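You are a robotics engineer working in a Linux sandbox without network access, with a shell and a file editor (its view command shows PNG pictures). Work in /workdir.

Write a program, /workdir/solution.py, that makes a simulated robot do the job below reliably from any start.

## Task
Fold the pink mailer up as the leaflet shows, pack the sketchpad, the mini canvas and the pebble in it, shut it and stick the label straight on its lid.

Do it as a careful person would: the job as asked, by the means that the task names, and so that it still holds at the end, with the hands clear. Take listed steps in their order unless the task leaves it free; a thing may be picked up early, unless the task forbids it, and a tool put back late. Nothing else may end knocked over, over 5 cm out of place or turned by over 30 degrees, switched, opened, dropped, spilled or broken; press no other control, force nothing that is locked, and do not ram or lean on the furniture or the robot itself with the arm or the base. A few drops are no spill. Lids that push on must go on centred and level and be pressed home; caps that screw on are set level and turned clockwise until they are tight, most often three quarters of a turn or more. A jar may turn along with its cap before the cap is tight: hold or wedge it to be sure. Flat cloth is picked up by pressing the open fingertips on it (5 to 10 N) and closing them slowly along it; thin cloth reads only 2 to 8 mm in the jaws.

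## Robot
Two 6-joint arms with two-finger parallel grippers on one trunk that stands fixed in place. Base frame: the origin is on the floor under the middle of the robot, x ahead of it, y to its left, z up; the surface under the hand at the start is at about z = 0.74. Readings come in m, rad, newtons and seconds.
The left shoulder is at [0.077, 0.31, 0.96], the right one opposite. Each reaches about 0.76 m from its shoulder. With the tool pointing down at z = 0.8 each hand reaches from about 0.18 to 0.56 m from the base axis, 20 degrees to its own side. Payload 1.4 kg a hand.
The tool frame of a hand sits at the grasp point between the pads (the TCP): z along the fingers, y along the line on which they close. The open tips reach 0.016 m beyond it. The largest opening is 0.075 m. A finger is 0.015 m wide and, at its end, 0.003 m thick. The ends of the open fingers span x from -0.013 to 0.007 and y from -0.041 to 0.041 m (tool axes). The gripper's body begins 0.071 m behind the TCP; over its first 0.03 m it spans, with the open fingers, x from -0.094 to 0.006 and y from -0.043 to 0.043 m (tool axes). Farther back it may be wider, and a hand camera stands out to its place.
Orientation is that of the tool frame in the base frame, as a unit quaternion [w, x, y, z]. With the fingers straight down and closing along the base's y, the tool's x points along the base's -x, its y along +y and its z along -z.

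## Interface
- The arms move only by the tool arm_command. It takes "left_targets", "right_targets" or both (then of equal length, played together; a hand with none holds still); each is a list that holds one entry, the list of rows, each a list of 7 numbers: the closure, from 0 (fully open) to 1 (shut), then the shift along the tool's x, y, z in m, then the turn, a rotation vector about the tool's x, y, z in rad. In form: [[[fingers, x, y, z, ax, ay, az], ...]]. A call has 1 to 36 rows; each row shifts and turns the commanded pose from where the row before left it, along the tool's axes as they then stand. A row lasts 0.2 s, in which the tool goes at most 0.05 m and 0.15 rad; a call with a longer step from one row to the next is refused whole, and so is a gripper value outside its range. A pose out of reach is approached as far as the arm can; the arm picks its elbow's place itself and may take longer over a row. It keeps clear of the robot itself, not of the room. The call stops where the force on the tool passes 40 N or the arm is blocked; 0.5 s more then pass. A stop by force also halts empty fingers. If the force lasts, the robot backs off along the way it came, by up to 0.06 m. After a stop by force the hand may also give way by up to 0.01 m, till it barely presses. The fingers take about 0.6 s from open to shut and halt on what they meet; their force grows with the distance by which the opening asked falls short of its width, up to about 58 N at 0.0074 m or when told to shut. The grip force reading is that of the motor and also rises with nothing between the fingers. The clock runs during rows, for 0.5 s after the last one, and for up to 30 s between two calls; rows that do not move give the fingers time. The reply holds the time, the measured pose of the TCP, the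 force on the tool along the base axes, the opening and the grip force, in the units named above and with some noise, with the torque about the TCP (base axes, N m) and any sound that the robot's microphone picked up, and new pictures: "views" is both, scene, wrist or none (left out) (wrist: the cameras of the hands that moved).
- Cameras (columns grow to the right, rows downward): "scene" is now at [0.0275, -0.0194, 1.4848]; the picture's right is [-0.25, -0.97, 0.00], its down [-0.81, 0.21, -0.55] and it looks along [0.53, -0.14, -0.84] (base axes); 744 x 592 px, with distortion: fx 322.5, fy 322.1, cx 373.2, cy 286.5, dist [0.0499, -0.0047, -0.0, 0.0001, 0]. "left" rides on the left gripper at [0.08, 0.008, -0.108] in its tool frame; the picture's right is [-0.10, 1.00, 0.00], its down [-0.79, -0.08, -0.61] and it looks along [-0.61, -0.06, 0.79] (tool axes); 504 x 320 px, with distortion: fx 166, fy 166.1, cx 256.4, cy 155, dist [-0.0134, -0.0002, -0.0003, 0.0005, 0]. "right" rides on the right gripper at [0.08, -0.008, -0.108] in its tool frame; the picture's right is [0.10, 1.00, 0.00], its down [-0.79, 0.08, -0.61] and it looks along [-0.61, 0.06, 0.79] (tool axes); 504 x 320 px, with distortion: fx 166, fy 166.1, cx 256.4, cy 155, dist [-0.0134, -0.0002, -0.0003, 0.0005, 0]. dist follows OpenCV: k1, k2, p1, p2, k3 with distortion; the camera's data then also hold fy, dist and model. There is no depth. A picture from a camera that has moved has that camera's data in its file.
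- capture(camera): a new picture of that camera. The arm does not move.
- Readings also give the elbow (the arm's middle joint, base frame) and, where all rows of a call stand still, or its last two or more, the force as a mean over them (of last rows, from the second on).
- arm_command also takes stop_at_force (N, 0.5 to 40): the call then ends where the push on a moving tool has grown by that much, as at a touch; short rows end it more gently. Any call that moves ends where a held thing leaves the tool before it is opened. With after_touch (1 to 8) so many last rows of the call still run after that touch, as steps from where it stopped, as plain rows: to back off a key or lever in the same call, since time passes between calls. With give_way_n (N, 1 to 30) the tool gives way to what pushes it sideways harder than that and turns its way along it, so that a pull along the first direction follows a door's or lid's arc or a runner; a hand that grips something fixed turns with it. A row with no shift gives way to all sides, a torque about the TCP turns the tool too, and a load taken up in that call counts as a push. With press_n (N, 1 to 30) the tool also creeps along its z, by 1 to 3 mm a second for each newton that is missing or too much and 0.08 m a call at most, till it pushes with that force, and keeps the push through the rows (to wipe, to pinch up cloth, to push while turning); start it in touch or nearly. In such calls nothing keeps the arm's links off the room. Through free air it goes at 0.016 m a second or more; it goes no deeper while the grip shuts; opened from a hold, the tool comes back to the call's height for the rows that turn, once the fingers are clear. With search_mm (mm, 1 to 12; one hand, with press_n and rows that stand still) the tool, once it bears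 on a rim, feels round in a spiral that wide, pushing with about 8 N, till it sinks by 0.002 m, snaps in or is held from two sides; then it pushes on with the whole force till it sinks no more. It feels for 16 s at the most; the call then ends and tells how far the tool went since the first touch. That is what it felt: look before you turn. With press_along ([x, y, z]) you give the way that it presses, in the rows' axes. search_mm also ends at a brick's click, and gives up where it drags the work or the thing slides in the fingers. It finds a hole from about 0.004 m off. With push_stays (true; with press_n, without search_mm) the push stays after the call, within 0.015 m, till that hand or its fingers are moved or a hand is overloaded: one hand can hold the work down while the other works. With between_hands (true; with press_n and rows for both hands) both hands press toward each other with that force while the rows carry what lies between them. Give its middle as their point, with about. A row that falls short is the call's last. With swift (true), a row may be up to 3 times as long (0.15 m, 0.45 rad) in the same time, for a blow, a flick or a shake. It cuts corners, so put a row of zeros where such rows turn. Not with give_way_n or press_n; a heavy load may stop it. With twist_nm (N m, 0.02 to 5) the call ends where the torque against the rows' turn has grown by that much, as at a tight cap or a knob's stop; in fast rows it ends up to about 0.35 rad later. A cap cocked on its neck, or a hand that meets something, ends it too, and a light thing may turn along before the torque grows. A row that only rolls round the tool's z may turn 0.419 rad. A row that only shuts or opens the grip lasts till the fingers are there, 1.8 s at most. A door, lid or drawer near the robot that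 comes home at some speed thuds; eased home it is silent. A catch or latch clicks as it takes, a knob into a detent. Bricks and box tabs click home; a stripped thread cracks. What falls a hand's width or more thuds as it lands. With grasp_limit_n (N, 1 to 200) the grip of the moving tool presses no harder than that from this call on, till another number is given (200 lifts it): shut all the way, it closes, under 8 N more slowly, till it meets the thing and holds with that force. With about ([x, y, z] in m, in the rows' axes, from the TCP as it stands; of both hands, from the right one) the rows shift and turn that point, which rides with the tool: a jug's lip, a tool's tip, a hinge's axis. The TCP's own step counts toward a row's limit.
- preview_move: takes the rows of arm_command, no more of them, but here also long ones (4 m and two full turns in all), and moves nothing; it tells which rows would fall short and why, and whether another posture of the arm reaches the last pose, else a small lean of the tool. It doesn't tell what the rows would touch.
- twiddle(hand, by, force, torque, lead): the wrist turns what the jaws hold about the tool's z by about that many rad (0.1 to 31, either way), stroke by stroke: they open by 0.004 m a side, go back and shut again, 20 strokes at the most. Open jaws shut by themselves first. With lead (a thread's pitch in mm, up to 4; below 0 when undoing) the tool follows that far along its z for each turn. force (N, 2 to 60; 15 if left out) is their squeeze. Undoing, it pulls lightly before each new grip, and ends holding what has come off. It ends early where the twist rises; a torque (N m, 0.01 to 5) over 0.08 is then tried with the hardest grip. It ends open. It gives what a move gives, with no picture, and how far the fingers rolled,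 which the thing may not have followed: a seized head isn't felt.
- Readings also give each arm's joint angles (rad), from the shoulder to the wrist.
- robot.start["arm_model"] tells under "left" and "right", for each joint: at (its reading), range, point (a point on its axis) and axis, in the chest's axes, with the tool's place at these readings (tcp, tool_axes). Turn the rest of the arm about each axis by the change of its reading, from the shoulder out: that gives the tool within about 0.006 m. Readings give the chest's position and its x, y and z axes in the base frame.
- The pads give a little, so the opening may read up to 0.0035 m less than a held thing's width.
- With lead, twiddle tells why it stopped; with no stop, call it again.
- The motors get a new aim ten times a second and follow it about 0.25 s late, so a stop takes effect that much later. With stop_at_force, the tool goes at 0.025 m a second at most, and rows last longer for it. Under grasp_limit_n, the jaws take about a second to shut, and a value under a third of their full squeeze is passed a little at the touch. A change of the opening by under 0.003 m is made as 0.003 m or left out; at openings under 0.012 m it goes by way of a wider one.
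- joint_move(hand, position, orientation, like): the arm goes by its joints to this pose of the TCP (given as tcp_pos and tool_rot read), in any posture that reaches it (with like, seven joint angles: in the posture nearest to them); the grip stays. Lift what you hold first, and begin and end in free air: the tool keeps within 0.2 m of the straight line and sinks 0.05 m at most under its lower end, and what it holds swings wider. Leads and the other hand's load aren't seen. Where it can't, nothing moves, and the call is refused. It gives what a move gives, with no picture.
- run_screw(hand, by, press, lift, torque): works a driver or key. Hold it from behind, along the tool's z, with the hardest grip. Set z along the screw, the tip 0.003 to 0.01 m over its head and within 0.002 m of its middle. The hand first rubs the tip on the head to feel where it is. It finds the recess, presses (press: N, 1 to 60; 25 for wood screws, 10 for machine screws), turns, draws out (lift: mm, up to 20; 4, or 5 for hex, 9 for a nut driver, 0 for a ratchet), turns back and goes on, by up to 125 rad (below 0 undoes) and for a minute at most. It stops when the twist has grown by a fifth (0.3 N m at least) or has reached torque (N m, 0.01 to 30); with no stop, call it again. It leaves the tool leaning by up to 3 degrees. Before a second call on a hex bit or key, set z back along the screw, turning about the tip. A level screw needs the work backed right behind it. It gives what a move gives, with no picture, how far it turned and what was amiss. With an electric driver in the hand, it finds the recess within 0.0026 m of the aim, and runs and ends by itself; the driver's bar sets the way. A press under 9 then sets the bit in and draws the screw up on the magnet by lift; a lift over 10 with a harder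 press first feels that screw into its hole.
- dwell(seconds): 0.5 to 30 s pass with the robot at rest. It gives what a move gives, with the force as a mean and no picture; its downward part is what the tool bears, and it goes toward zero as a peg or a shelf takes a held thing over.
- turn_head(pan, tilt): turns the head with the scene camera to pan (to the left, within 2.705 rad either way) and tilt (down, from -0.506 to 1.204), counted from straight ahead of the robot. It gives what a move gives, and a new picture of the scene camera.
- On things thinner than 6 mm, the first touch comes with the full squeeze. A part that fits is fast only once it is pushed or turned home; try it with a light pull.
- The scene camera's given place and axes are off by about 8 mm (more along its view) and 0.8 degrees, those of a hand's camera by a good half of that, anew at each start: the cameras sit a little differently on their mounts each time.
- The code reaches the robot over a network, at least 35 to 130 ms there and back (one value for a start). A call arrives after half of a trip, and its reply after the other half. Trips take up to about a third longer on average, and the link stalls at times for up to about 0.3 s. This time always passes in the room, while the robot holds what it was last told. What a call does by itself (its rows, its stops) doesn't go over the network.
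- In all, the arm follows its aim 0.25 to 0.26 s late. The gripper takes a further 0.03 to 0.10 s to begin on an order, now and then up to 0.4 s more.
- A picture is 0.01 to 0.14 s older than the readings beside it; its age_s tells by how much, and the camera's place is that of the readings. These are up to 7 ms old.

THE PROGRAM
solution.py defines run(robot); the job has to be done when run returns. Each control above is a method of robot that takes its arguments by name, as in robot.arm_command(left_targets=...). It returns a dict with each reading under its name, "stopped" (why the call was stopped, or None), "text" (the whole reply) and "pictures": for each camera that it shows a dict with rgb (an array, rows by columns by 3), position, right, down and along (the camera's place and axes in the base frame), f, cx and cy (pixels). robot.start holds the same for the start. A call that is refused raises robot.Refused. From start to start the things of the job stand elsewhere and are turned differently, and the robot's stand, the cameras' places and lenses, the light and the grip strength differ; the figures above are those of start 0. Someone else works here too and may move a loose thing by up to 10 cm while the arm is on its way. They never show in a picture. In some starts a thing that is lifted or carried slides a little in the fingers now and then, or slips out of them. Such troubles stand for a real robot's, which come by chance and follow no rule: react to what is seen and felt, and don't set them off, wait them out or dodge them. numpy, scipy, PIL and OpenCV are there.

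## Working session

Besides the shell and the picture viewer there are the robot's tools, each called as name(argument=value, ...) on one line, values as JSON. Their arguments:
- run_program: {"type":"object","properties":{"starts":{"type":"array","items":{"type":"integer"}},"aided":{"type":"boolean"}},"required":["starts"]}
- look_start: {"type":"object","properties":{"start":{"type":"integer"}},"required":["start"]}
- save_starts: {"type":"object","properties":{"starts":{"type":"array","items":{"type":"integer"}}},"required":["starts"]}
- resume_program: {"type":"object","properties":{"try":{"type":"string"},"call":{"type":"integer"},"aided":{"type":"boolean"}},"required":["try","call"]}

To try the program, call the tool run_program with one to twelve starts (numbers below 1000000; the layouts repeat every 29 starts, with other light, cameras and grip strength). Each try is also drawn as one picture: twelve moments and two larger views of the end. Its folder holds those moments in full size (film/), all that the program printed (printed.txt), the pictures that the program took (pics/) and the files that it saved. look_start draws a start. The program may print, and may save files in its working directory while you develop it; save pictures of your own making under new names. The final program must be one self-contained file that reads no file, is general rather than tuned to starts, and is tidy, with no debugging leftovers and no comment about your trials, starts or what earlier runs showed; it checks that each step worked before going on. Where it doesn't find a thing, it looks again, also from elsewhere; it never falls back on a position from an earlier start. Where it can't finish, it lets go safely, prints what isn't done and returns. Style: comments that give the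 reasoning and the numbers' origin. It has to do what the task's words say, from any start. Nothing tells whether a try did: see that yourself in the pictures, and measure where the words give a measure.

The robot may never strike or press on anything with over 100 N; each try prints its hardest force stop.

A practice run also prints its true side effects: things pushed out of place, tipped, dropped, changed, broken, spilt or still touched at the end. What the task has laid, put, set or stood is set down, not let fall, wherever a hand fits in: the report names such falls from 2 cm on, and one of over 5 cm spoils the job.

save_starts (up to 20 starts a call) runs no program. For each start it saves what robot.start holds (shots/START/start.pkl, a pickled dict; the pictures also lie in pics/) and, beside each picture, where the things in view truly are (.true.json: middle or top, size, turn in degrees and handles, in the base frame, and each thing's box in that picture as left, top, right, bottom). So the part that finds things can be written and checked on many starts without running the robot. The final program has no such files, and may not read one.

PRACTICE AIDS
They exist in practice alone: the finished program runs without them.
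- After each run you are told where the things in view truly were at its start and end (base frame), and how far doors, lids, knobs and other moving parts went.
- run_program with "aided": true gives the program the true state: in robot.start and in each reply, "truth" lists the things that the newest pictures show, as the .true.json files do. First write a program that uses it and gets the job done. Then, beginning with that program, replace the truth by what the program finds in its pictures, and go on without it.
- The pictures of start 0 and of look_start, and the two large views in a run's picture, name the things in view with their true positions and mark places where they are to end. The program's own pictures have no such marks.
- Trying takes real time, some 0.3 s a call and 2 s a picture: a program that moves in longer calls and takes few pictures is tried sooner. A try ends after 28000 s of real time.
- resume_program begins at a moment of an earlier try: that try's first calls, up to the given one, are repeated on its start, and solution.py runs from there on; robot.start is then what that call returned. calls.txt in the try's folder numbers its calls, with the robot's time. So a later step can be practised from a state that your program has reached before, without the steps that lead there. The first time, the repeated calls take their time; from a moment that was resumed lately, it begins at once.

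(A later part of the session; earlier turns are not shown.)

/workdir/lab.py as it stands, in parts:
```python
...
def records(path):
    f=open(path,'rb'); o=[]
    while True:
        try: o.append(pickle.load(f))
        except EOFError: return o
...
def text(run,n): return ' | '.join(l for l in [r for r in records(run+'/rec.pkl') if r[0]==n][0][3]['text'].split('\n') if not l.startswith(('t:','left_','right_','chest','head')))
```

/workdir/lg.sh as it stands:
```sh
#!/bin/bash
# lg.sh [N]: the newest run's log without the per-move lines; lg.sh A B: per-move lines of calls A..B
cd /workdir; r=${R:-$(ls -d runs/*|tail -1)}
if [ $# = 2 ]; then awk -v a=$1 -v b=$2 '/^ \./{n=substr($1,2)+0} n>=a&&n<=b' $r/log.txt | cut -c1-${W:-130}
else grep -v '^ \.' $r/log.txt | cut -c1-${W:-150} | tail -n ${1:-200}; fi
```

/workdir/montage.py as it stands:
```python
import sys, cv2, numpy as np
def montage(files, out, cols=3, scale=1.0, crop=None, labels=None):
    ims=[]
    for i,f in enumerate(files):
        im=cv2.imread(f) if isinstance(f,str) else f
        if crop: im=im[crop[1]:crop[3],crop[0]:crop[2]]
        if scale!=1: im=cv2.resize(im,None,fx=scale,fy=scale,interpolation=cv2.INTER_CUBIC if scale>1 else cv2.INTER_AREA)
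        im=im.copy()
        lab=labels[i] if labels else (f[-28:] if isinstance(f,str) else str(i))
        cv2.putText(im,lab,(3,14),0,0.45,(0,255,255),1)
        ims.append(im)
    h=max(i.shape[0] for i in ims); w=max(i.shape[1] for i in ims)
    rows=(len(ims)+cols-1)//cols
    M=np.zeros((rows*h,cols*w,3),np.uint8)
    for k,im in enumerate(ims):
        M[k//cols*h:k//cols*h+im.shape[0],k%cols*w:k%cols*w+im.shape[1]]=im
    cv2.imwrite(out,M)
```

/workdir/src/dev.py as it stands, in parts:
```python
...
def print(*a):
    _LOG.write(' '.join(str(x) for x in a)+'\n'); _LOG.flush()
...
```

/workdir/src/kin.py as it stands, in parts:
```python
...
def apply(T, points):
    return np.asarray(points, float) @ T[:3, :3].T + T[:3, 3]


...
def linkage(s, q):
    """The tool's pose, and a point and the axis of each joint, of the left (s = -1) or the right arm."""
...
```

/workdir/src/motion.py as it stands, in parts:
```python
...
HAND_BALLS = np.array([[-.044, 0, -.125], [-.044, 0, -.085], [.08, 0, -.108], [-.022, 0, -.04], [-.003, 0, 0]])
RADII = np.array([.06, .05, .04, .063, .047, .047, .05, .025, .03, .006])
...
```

```bash
cd /workdir; cat > t9.py <<'E'
from lab import *
import glob
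names='el f1 f2 wr ce h1 h2 cam fi tip'.split()
def balls(s,q):
    tool,(_,_,elbow,wrist,centre,_),_=linkage(s,q)
    return np.vstack([elbow,(2*elbow+wrist)/3,(elbow+2*wrist)/3,wrist,centre,apply(tool,HAND_BALLS)])
for run in sorted(glob.glob('runs/0[3-6]*')):
    if not os.path.exists(run+'/rec.pkl'): continue
    seen=0
    for n,_,k,d in records(run+'/rec.pkl'):
        if 'meet the other arm' in d.get('text','') and 'left_joint angles' in d and 'right_joint angles' in d and seen<3:
            seen+=1
            L=balls(-1,np.delete(d['left_joint angles'],2)); R=balls(1,np.delete(d['right_joint angles'],2))
            D=cdist(L,R)-RADII[:,None]-RADII; o=np.dstack(np.unravel_index(np.argsort(D.ravel())[:4],D.shape))[0]
            print(run[5:],n,' '.join('%s-%s %.0f'%(names[i],names[j],D[i,j]*1000) for i,j in o),re.findall(r'short by [\d.]+',d['text'])[:1])
E
python3 t9.py
```

```text
Traceback (most recent call last):
  File "/workdir/t9.py", line 10, in <module>
    for n,_,k,d in records(run+'/rec.pkl'):
        ^^^^^^^
ValueError: not enough values to unpack (expected 4, got 3)
```

```bash
cd /workdir; sed -i 's/for n,_,k,d in records(run+.\/rec.pkl.):/for r in records(run+"\/rec.pkl"):\n        n,d=r[0],r[-1]/' t9.py; python3 t9.py
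```

```text
041_start7 arm_command h2-h2 33 wr-wr 41 h1-h2 44 h2-h1 45 ['short by 0.027']
047_start7 arm_command h2-h2 27 h1-h2 35 wr-wr 38 h1-h1 39 ['short by 0.005']
067_start16 193 h2-h1 31 h2-h2 32 h2-ce 38 h1-ce 41 ['short by 0.025']
067_start16 194 h2-h1 31 h2-h2 34 h2-ce 39 h1-ce 42 ['short by 0.027']
067_start4 134 h2-f1 75 h1-f1 75 ce-el 76 ce-f1 82 ['short by 0.006']
067_start7 157 h2-h1 24 h2-h2 26 h2-ce 32 fi-h2 32 ['short by 0.016']
067_start7 158 h2-h1 24 h2-h2 27 h2-ce 32 fi-h2 33 ['short by 0.027']
067_start7 176 h2-h2 26 h2-h1 34 h1-h1 39 h1-h2 43 ['short by 0.03']
```

```bash
cd /workdir; cat > t9.py <<'E'
from lab import *
import glob
names='el f1 f2 wr ce h1 h2 cam fi tip'.split()
def balls(s,q):
    tool,(_,_,elbow,wrist,centre,_),_=linkage(s,q)
    return np.vstack([elbow,(2*elbow+wrist)/3,(elbow+2*wrist)/3,wrist,centre,apply(tool,HAND_BALLS)])
best={}
for run in sorted(glob.glob('runs/0[2-6]*')):
    if not os.path.exists(run+'/rec.pkl'): continue
    for r in records(run+"/rec.pkl"):
        n,d=r[0],r[-1]
        if 'meet the other arm' not in d.get('text','') and 'left_joint angles' in d and 'right_joint angles' in d:
            L=balls(-1,np.delete(d['left_joint angles'],2)); R=balls(1,np.delete(d['right_joint angles'],2))
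            D=cdist(L,R)-RADII[:,None]-RADII; i,j=np.unravel_index(D.argmin(),D.shape)
            k=tuple(sorted((names[i],names[j])))
            if D[i,j]<.06: best.setdefault(k,{}); best[k][run[5:]]=min(best[k].get(run[5:],1),D[i,j])
for k,v in best.items(): print(k,' '.join('%s:%.0f'%(r[:3],g*1000) for r,g in sorted(v.items(),key=lambda x:x[1])[:8]))
print(text('runs/067_start4',134)[:300])
E
python3 t9.py; R=runs/067_start4 W=150 ./lg.sh 128 135
```

```text
('tip', 'tip') 020:48
('h2', 'wr') 034:29 030:35 037:48 038:48 028:51 044:55
('h2', 'h2') 032:15 067:23 049:24 031:28 067:28 067:29 030:31 045:32
('f1', 'wr') 028:55
('wr', 'wr') 028:18 030:37 044:42 049:45 029:47
('ce', 'wr') 029:55
('h1', 'h2') 067:40 043:44 037:47 038:47 039:52 042:53 030:54 040:54
('fi', 'h2') 030:39
('h1', 'wr') 038:52 037:52
('ce', 'h2') 067:24 067:29 048:37 049:46 038:59
('fi', 'tip') 064:49
left hand out of reach, approached as far as the arm can: row 21 (row 21: the arm would meet the other arm; short by 0.006 m and 0.017 rad) | left joints allow a turn about the tool's z of: [0.0, -0.524] | stops so far: 2, the hardest at 40 N
 .129 r [39 1 91] e [-1 1 -3] [-0 0 0] F [1 1 0] g0.0/28 stops so far: 2, the hardest at 40 N
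 .130 r [41 1 1] e [1 1 -3] [0 -0 0] F [0 0 16] g0.0/29 stops so far: 2, the hardest at 40 N
> hook_flap L -1 -32 ease 0.73 other things 
 .131 l [-245 -1 78] e [-2 -1 -1] [0 0 0] F [1 0 1] g35.4/0 stops so far: 2, the hardest at 40 N
look133 l  216/34 dm[-10 -2 1] d[2 1 1] Lo=1 Li=18(18)
 .134 l [-63 -1 131] e [0 0 0] [0 0 0] F [-3 0 1] g35.4/0 stops so far: 2, the hardest at 40 N
raising the left flap: out of reach
== looking round | call 134 t 295 real 392 [460 -240 -67]
 .135 l [-85 -32 158] e [0 -4 -9] [-0 0 -0] F [2 -0 0] g55.4/0 stops so far: 2, the hardest at 40 N
```

```bash
cd /workdir; R=runs/067_start7 W=170 ./lg.sh 157 176 | grep -v '^ \.'; R=runs/067_start16 W=170 ./lg.sh 193 222 | grep -v '^ \.'; echo;  R=runs/067_start16 W=150 ./lg.sh 56 68
```

```text
locking the left side: out of reach
== looking round | call 157 t 355 real 485 [404 -123 -120]
  letting go: out of reach
look163 s  305/89 dm[-13 7 1] d[-16 19 -8] base=40 front=36(36) back=40 Rfe=75(62) Rbe=73(73)
> overview R 0.344 -0.261 -20 
look165 r  263/49 dm[-13 9 0] d[-0 1 -0] Rfe=75(62)
look166 r  265/47 dm[-13 9 0] d[0 0 0] base=40 front=37(36) back=39(40) Rfe=75(62) Rbe=73(73)
== locking the left side | call 166 t 377 real 508 [394 -139 -117]
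> bring_there (0.394 -0.139 -117) ease 0.76 the other arm 
> hold_base L -0.015 -0.025 (-12 -27) 
> raise_wall R 1 1 25 -42 1 ease 0.90 a joint ends 
look171 r  197/39 dm[-0 3 1] d[-0 0 0] back=39(40) Rfe=75(62) Rbe=73(73)
stroke Rbe=89 Rfe=62 back=90 dm[0 -5 -1] 
> hold_ear L -1 -33 ease 0.76 the other arm 
locking the left side: out of reach
== looking round | call 176 t 404 real 533 [394 -139 -116]
locking the left side: out of reach
== looking round | call 193 t 434 real 588 [379 -154 -130]
  letting go: out of reach
look199 s  338/34 dm[-1 11 0] d[-63 32 3] base=39 front=37(35) back=39(41) Rfe=74(63) Rbe=72(72)
> overview R 0.327 -0.278 -20 
look201 r  271/42 dm[-3 11 0] d[-1 0 0] Rfe=74(63)
look202 r  276/37 dm[-3 11 0] d[-0 0 0] base=40 front=35(35) back=40(41) Rfe=74(63) Rbe=72(72)
== locking the left side | call 202 t 456 real 611 [375 -158 -131]
> bring_there (0.36 -0.24 -101) ease 0.48 the card meets things 
> drag R 1 1 -8 (0.36 -0.24 -101) ease 0.49 the card meets things 
look204 r  221/31 dm[-6 11 1] d[-3 -1 0] back=40(41) Rfe=74(63) Rbe=73(72)
look209 r  224/29 dm[-8 1 1] d[0 -0 0] back=40(41) Rfe=74(63) Rbe=73(72)
> hold_base L -0.015 -0.025 (-12 -27) 
> raise_wall R 1 1 20 -42 1 
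look215 r  190/47 dm[7 -0 1] d[-1 1 0] back=39(40) Rfe=74(63) Rbe=72(72)
stroke Lbe=88 Rbe=90 Rfe=63 back=92 dm[-7 -2 -2] 
> hold_ear L -1 -33 ease 0.95 the trunk 
look222 l  181/64 dm[9 3 1] d[3 1 -1] front=36 back=92 lid=0 Lbe=74 Lo=30(30) Rfe=74(63) Rbe=73(90)

 .57 r [-109 85 0] e [-5 -0 -2] [-0 1 -1] F [-2 -0 20] g55.9/5 
 .58 r [-94 85 1] e [-7 -0 -2] [0 2 -0] F [-2 0 19] g52.8/11 
 .59 r [-92 86 4] e [-5 1 -2] [-0 1 -0] F [-2 -2 14] g50.2/10 
 .60 r [-81 82 10] e [-0 -3 -1] [-1 0 0] F [-0 -1 -1] g74.9/0 
 .61 r [-83 85 1] e [-2 0 -2] [0 -0 0] F [-1 0 21] g60.0/13 
 .62 r [-83 86 0] e [1 1 -5] [1 -0 0] F [-1 -2 16] g42.2/7 
 .63 r [-81 83 8] e [-0 -2 -3] [-0 -0 -0] F [0 0 0] g74.9/0 
 .64 r [-91 83 1] e [-10 -2 -2] [-0 1 -0] F [-2 -0 22] g33.1/0 
 .65 r [-77 83 -7] e [7 -2 -13] [0 -2 1] F [-0 -2 14] g2.7/12 
 .66 r [-80 80 8] e [1 -5 -3] [-1 -0 -0] F [1 -1 1] g74.9/0 
 .67 r [-100 85 3] e [0 0 0] [0 0 0] F [-1 0 -0] g20.5/0 stops so far: 1, the hardest at 40 N stopped in row 3 (right hand): the force on the tool pas
creasing the blank: stopped in row 3 (right hand): the force on the tool passed its limit at 40 N (the readings are from after the stop); the commande
== looking round | call 67 t 167 real 204 [366 -216 -56]
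 .68 r [-104 86 52] e [-2 1 -1] [0 1 0] F [0 1 -1] g40.3/0 stops so far: 1, the hardest at 40 N
```

```bash
cd /workdir; R=runs/067_start4 W=140 ./lg.sh 300 | grep -v '^look' | sed 's/; the commanded.*//' | head -60;  R=runs/067_start4 W=120 ./lg.sh 19 23;  R=runs/067_start4 W=120 ./lg.sh 46 50
```

```text
== looking round | call 0 t 0 real 0 [450 -150 -90]
> overview L 0.396 -0.0982 25 ease 0.91 out of reach 
> overview R 0.396 -0.298 0 
find 12 sketchpad 0.48 [670 219 762] 29 err[-5 -6]0
find 12 mini canvas 0.84 [620 142 762] -55 err[-6 -6]0
find 12 pebble 0.53 [577 210 758] 0 err[-7 -6]-31
find 12 label 0.74 [488 109 821] -59 err[-6 -5]0
== creasing the blank | call 12 t 31 real 34 [454 -247 -113]
> lift_flap R 1 0 
== creasing the blank | call 20 t 46 real 53 [456 -247 -113]
> raise_ear R 1 1 -24 
creasing the blank: stopped in row 6 (right hand): the force on the tool passed its limit at 40 N (the readings are from after the stop); th
== looking round | call 23 t 50 real 57 [457 -246 -113]
> overview R 0.406 -0.362 0 
== creasing the blank | call 30 t 62 real 71 [456 -243 -113]
> raise_ear R 1 1 -24 
== creasing the blank | call 45 t 99 real 118 [457 -247 -113]
> raise_ear R -1 1 -24 
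creasing the blank: stopped in row 13 (right hand): the arm was blocked (hand on something outside)
== looking round | call 50 t 112 real 130 [455 -245 -113]
> overview R 0.404 -0.367 0 
== creasing the blank | call 57 t 126 real 145 [454 -247 -112]
> raise_ear R -1 1 -24 
== creasing the blank | call 69 t 155 real 178 [453 -245 -113]
> lift_flap R -1 -8 ease 0.69 out of reach 
== creasing the blank | call 77 t 169 real 193 [450 -247 -112]
> raise_ear R -1 -1 0 
== creasing the blank | call 92 t 205 real 242 [445 -254 -113]
> bring_there (0.43 -0.25 -81) 
> drag R 1 1 -8 (0.43 -0.25 -81) 
> raise_ear R 1 -1 0 
== creasing the blank | call 112 t 248 real 321 [432 -240 -83]
> raise_ear R 1 -1 0 
== raising the left flap | call 121 t 266 real 347 [429 -233 -83]
> bring_there (0.46 -0.24 -67) ease 0.65 the card meets things 
> drag R -1 1 -8 (0.46 -0.24 -67) ease 0.65 the card meets things 
> hold_base R 0.04 0 (15 0) 
> hook_flap L -1 -32 ease 0.73 other things 
raising the left flap: out of reach
== looking round | call 134 t 295 real 392 [460 -240 -67]
> overview R 0.41 -0.36 0 
== creasing the left flap | call 143 t 316 real 424 [459 -240 -68]
> bring_there (0.459 -0.24 -68) 
> crease_top R -1 -15 32 
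bend Li=15 Lo=6 Lt=100 dm[11 -0 0] 
== raising the front wall | call 152 t 334 real 454 [459 -244 -68]
> bring_there (0.425 -0.2 -80) 
> drag R -1 1 -8 (0.425 -0.2 -80) 
> raise_wall R 1 -1 -35 25 0 
stroke Rfe=91 front=59 dm[15 0 -1] 
stroke Rfe=90 front=81 dm[11 1 0] 
== locking the left side | call 173 t 367 real 494 [435 -205 -82]
> bring_there (0.36 -0.24 -92) ease 0.06 the table's edge 
> drag R 1 1 -8 (0.405 -0.219 -92) 
> drag R 1 1 -8 (0.413 -0.24 -92.2) 
> drag R 1 1 -8 (0.417 -0.24 -92.3) 
> hold_base L -0.015 -0.025 (-12 -33) ease -0.32 out of reach SLACK
locking the left side: no room to raise wall: out of reach
== looking round | call 198 t 411 real 538 [420 -239 -93]
> overview R 0.369 -0.357 -20 
 .19 r [153 -1 78] e [-1 -1 0] [0 0 0] F [0 -0 -0] g75.0/0 
look20 r  214/29 dm[-7 -5 -0] d[1 0 -1] Ri=18(19)
== creasing the blank | call 20 t 46 real 53 [456 -247 -113]
> raise_ear R 1 1 -24 
 .21 r [82 82 79] e [1 -3 -3] [-0 -0 -0] F [-0 1 0] g75.0/0 
look22 r  210/32 dm[-6 -4 0] d[1 1 0] Rbe=0(0)
 .23 r [118 81 5] e [0 0 0] [0 0 0] F [-1 -0 2] g74.8/0 stops so far: 1, the hardest at 40 N stopped in row 6 (right han
creasing the blank: stopped in row 6 (right hand): the force on the tool passed its limit at 40 N (the readings are from
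== looking round | call 23 t 50 real 57 [457 -246 -113]
 .46 r [-82 84 81] e [-1 -1 -0] [0 -0 0] F [2 -2 -0] g74.6/0 stops so far: 1, the hardest at 40 N
look47 r  205/33 dm[-9 -2 -0] d[-2 2 0] Lbe=-1(0)
 .48 r [-107 81 -0] e [-3 -4 -5] [-1 2 -1] F [-1 1 18] g55.4/5 stops so far: 1, the hardest at 40 N
 .49 r [-90 81 0] e [-3 -4 -6] [-1 1 -0] F [-2 2 17] g52.8/8 stops so far: 1, the hardest at 40 N
 .50 r [-106 86 33] e [0 0 0] [0 0 0] F [1 -0 -0] g46.0/0 stops so far: 2, the hardest at 40 N stopped in row 13 (right 
creasing the blank: stopped in row 13 (right hand): the arm was blocked (hand on something outside); the commanded pose 
== looking round | call 50 t 112 real 130 [455 -245 -113]
```

View /workdir/runs/067_start4/chart.png

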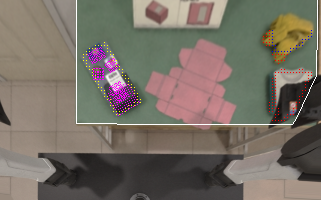

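```bash
cd /workdir; ls runs/050_start7/pics runs/051_start7/pics | grep png | tr '\n' ' '; ls runs/063_start7/pics | grep png | tail -20 | tr '\n' ' '; cat montage.py; cat runs/051_start7/log.txt | grep -v '^ \.' | cut -c1-150 | tail -30
```

```text
314_scene.png 317_left.png 323_scene.png 331_left.png 336_left.png 345_left.png 350_left.png 358_left.png 364_left.png 368_left.png 374_right.png 376_right.png 383_right.png 389_left.png 394_left.png 396_left.png 401_left.png 404_left.png 315_scene.png 316_scene.png 318_left.png 320_left.png 322_left.png 325_right.png 327_right.png 329_right.png 333_left.png 341_scene.png 347_scene.png 355_left.png 360_left.png 361_scene.png 368_scene.png 410_scene.png 412_scene.png 414_left.png 418_left.png 420_left.png 422_left.png 423_scene.png 425_left.png 426_scene.png 429_left.png 430_scene.png 432_left.png 433_scene.png import sys, cv2, numpy as np
def montage(files, out, cols=3, scale=1.0, crop=None, labels=None):
    ims=[]
    for i,f in enumerate(files):
        im=cv2.imread(f) if isinstance(f,str) else f
        if crop: im=im[crop[1]:crop[3],crop[0]:crop[2]]
        if scale!=1: im=cv2.resize(im,None,fx=scale,fy=scale,interpolation=cv2.INTER_CUBIC if scale>1 else cv2.INTER_AREA)
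        im=im.copy()
        lab=labels[i] if labels else (f[-28:] if isinstance(f,str) else str(i))
        cv2.putText(im,lab,(3,14),0,0.45,(0,255,255),1)
        ims.append(im)
    h=max(i.shape[0] for i in ims); w=max(i.shape[1] for i in ims)
    rows=(len(ims)+cols-1)//cols
    M=np.zeros((rows*h,cols*w,3),np.uint8)
    for k,im in enumerate(ims):
        M[k//cols*h:k//cols*h+im.shape[0],k%cols*w:k%cols*w+im.shape[1]]=im
    cv2.imwrite(out,M)
look1 s  150/67 dm[-3 3 -0] d[1 -0 -1][-0 -0 0][2 5 -2]  
look3 l  168/51 dm[-7 -0 -0] d[5 9 0][-2 2 -2][-4 -3 0] q[-4 3 3 18 1 5] 
look5 l  107/62 dm[-10 -0 -0] d[3 -2 2][1 -0 1][-3 0 -0] q[-8 3 3 22 -4 -0] 
look7 l  130/22 dm[-10 1 -1] d[-0 2 -0][-0 -0 0][-0 1 -0] q[-8 1 5 22 -4 -1] 
look10 r  148/43 dm[-5 3 -0] d[2 4 -3][-1 -0 -2][5 3 0] q[2 -7 1 2 -6 -14] 
look12 r  116/31 dm[-4 4 0] d[-4 0 0][-0 -1 -0][2 0 0] q[5 -5 1 1 -8 -15] 
look14 r  130/33 dm[-3 4 0] d[0 -0 -0][-0 0 -0][1 0 0] q[4 -4 3 -3 -11 -17] 
hold_side ['left', -1, -0.02, -25, (0.385, -0.11, -130)]
look18 l  141/42 dm[-4 7 1] d[0 1 -2][0 0 -0][-2 3 0] q[-15 1 3 25 -4 -0] lid=1(0) tuck=-2(-1) Lw=0(0)
pack ['left', 'sketchpad', 0, 30, -0.034, 0.006]
missed
pack ['left', 'mini canvas', 0, 35, 0.033, 0.028, 0.008]
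look39 l  103/68 dm[-2 6 1] d[0 -0 0][0 0 -0][1 1 0] q[-15 2 3 26 -4 -0] lid=1(-1)
packed L=-1 RLW=-1 TF=-1 m=[389 -117 741]/-131.0/0
mini canvas [30 9 11] -1.3497166267157752
pack ['left', 'pebble', 150, 17, 0.033, -0.023]
missed
pack ['left', 'pebble', 180, 17, 0.033, -0.023]
STOP stopped in row 9 (left hand): the arm was blocked (hand on something outside); the commanded pose is now the measured one
MARK end 318
real 96
```

```bash
cd /workdir; python3 -c "
from montage import montage
montage(['runs/050_start7/pics/%s.png'%n for n in ('331_left','336_left','345_left','358_left')]+['runs/063_start7/pics/%s.png'%n for n in ('414_left','418_left')],'m1.png',cols=2,scale=1.3)"; python3 - <<'E'
import cv2,json,numpy as np,os
os.chdir('/workdir')
from montage import montage
ims=[]
for i in (0,3,7,12):
    im=cv2.imread(f'shots/{i}/pics/000_left.png'); ims.append(im)
montage(ims,'m2.png',cols=2,scale=1.3)
E
```

```text
(no output)
```

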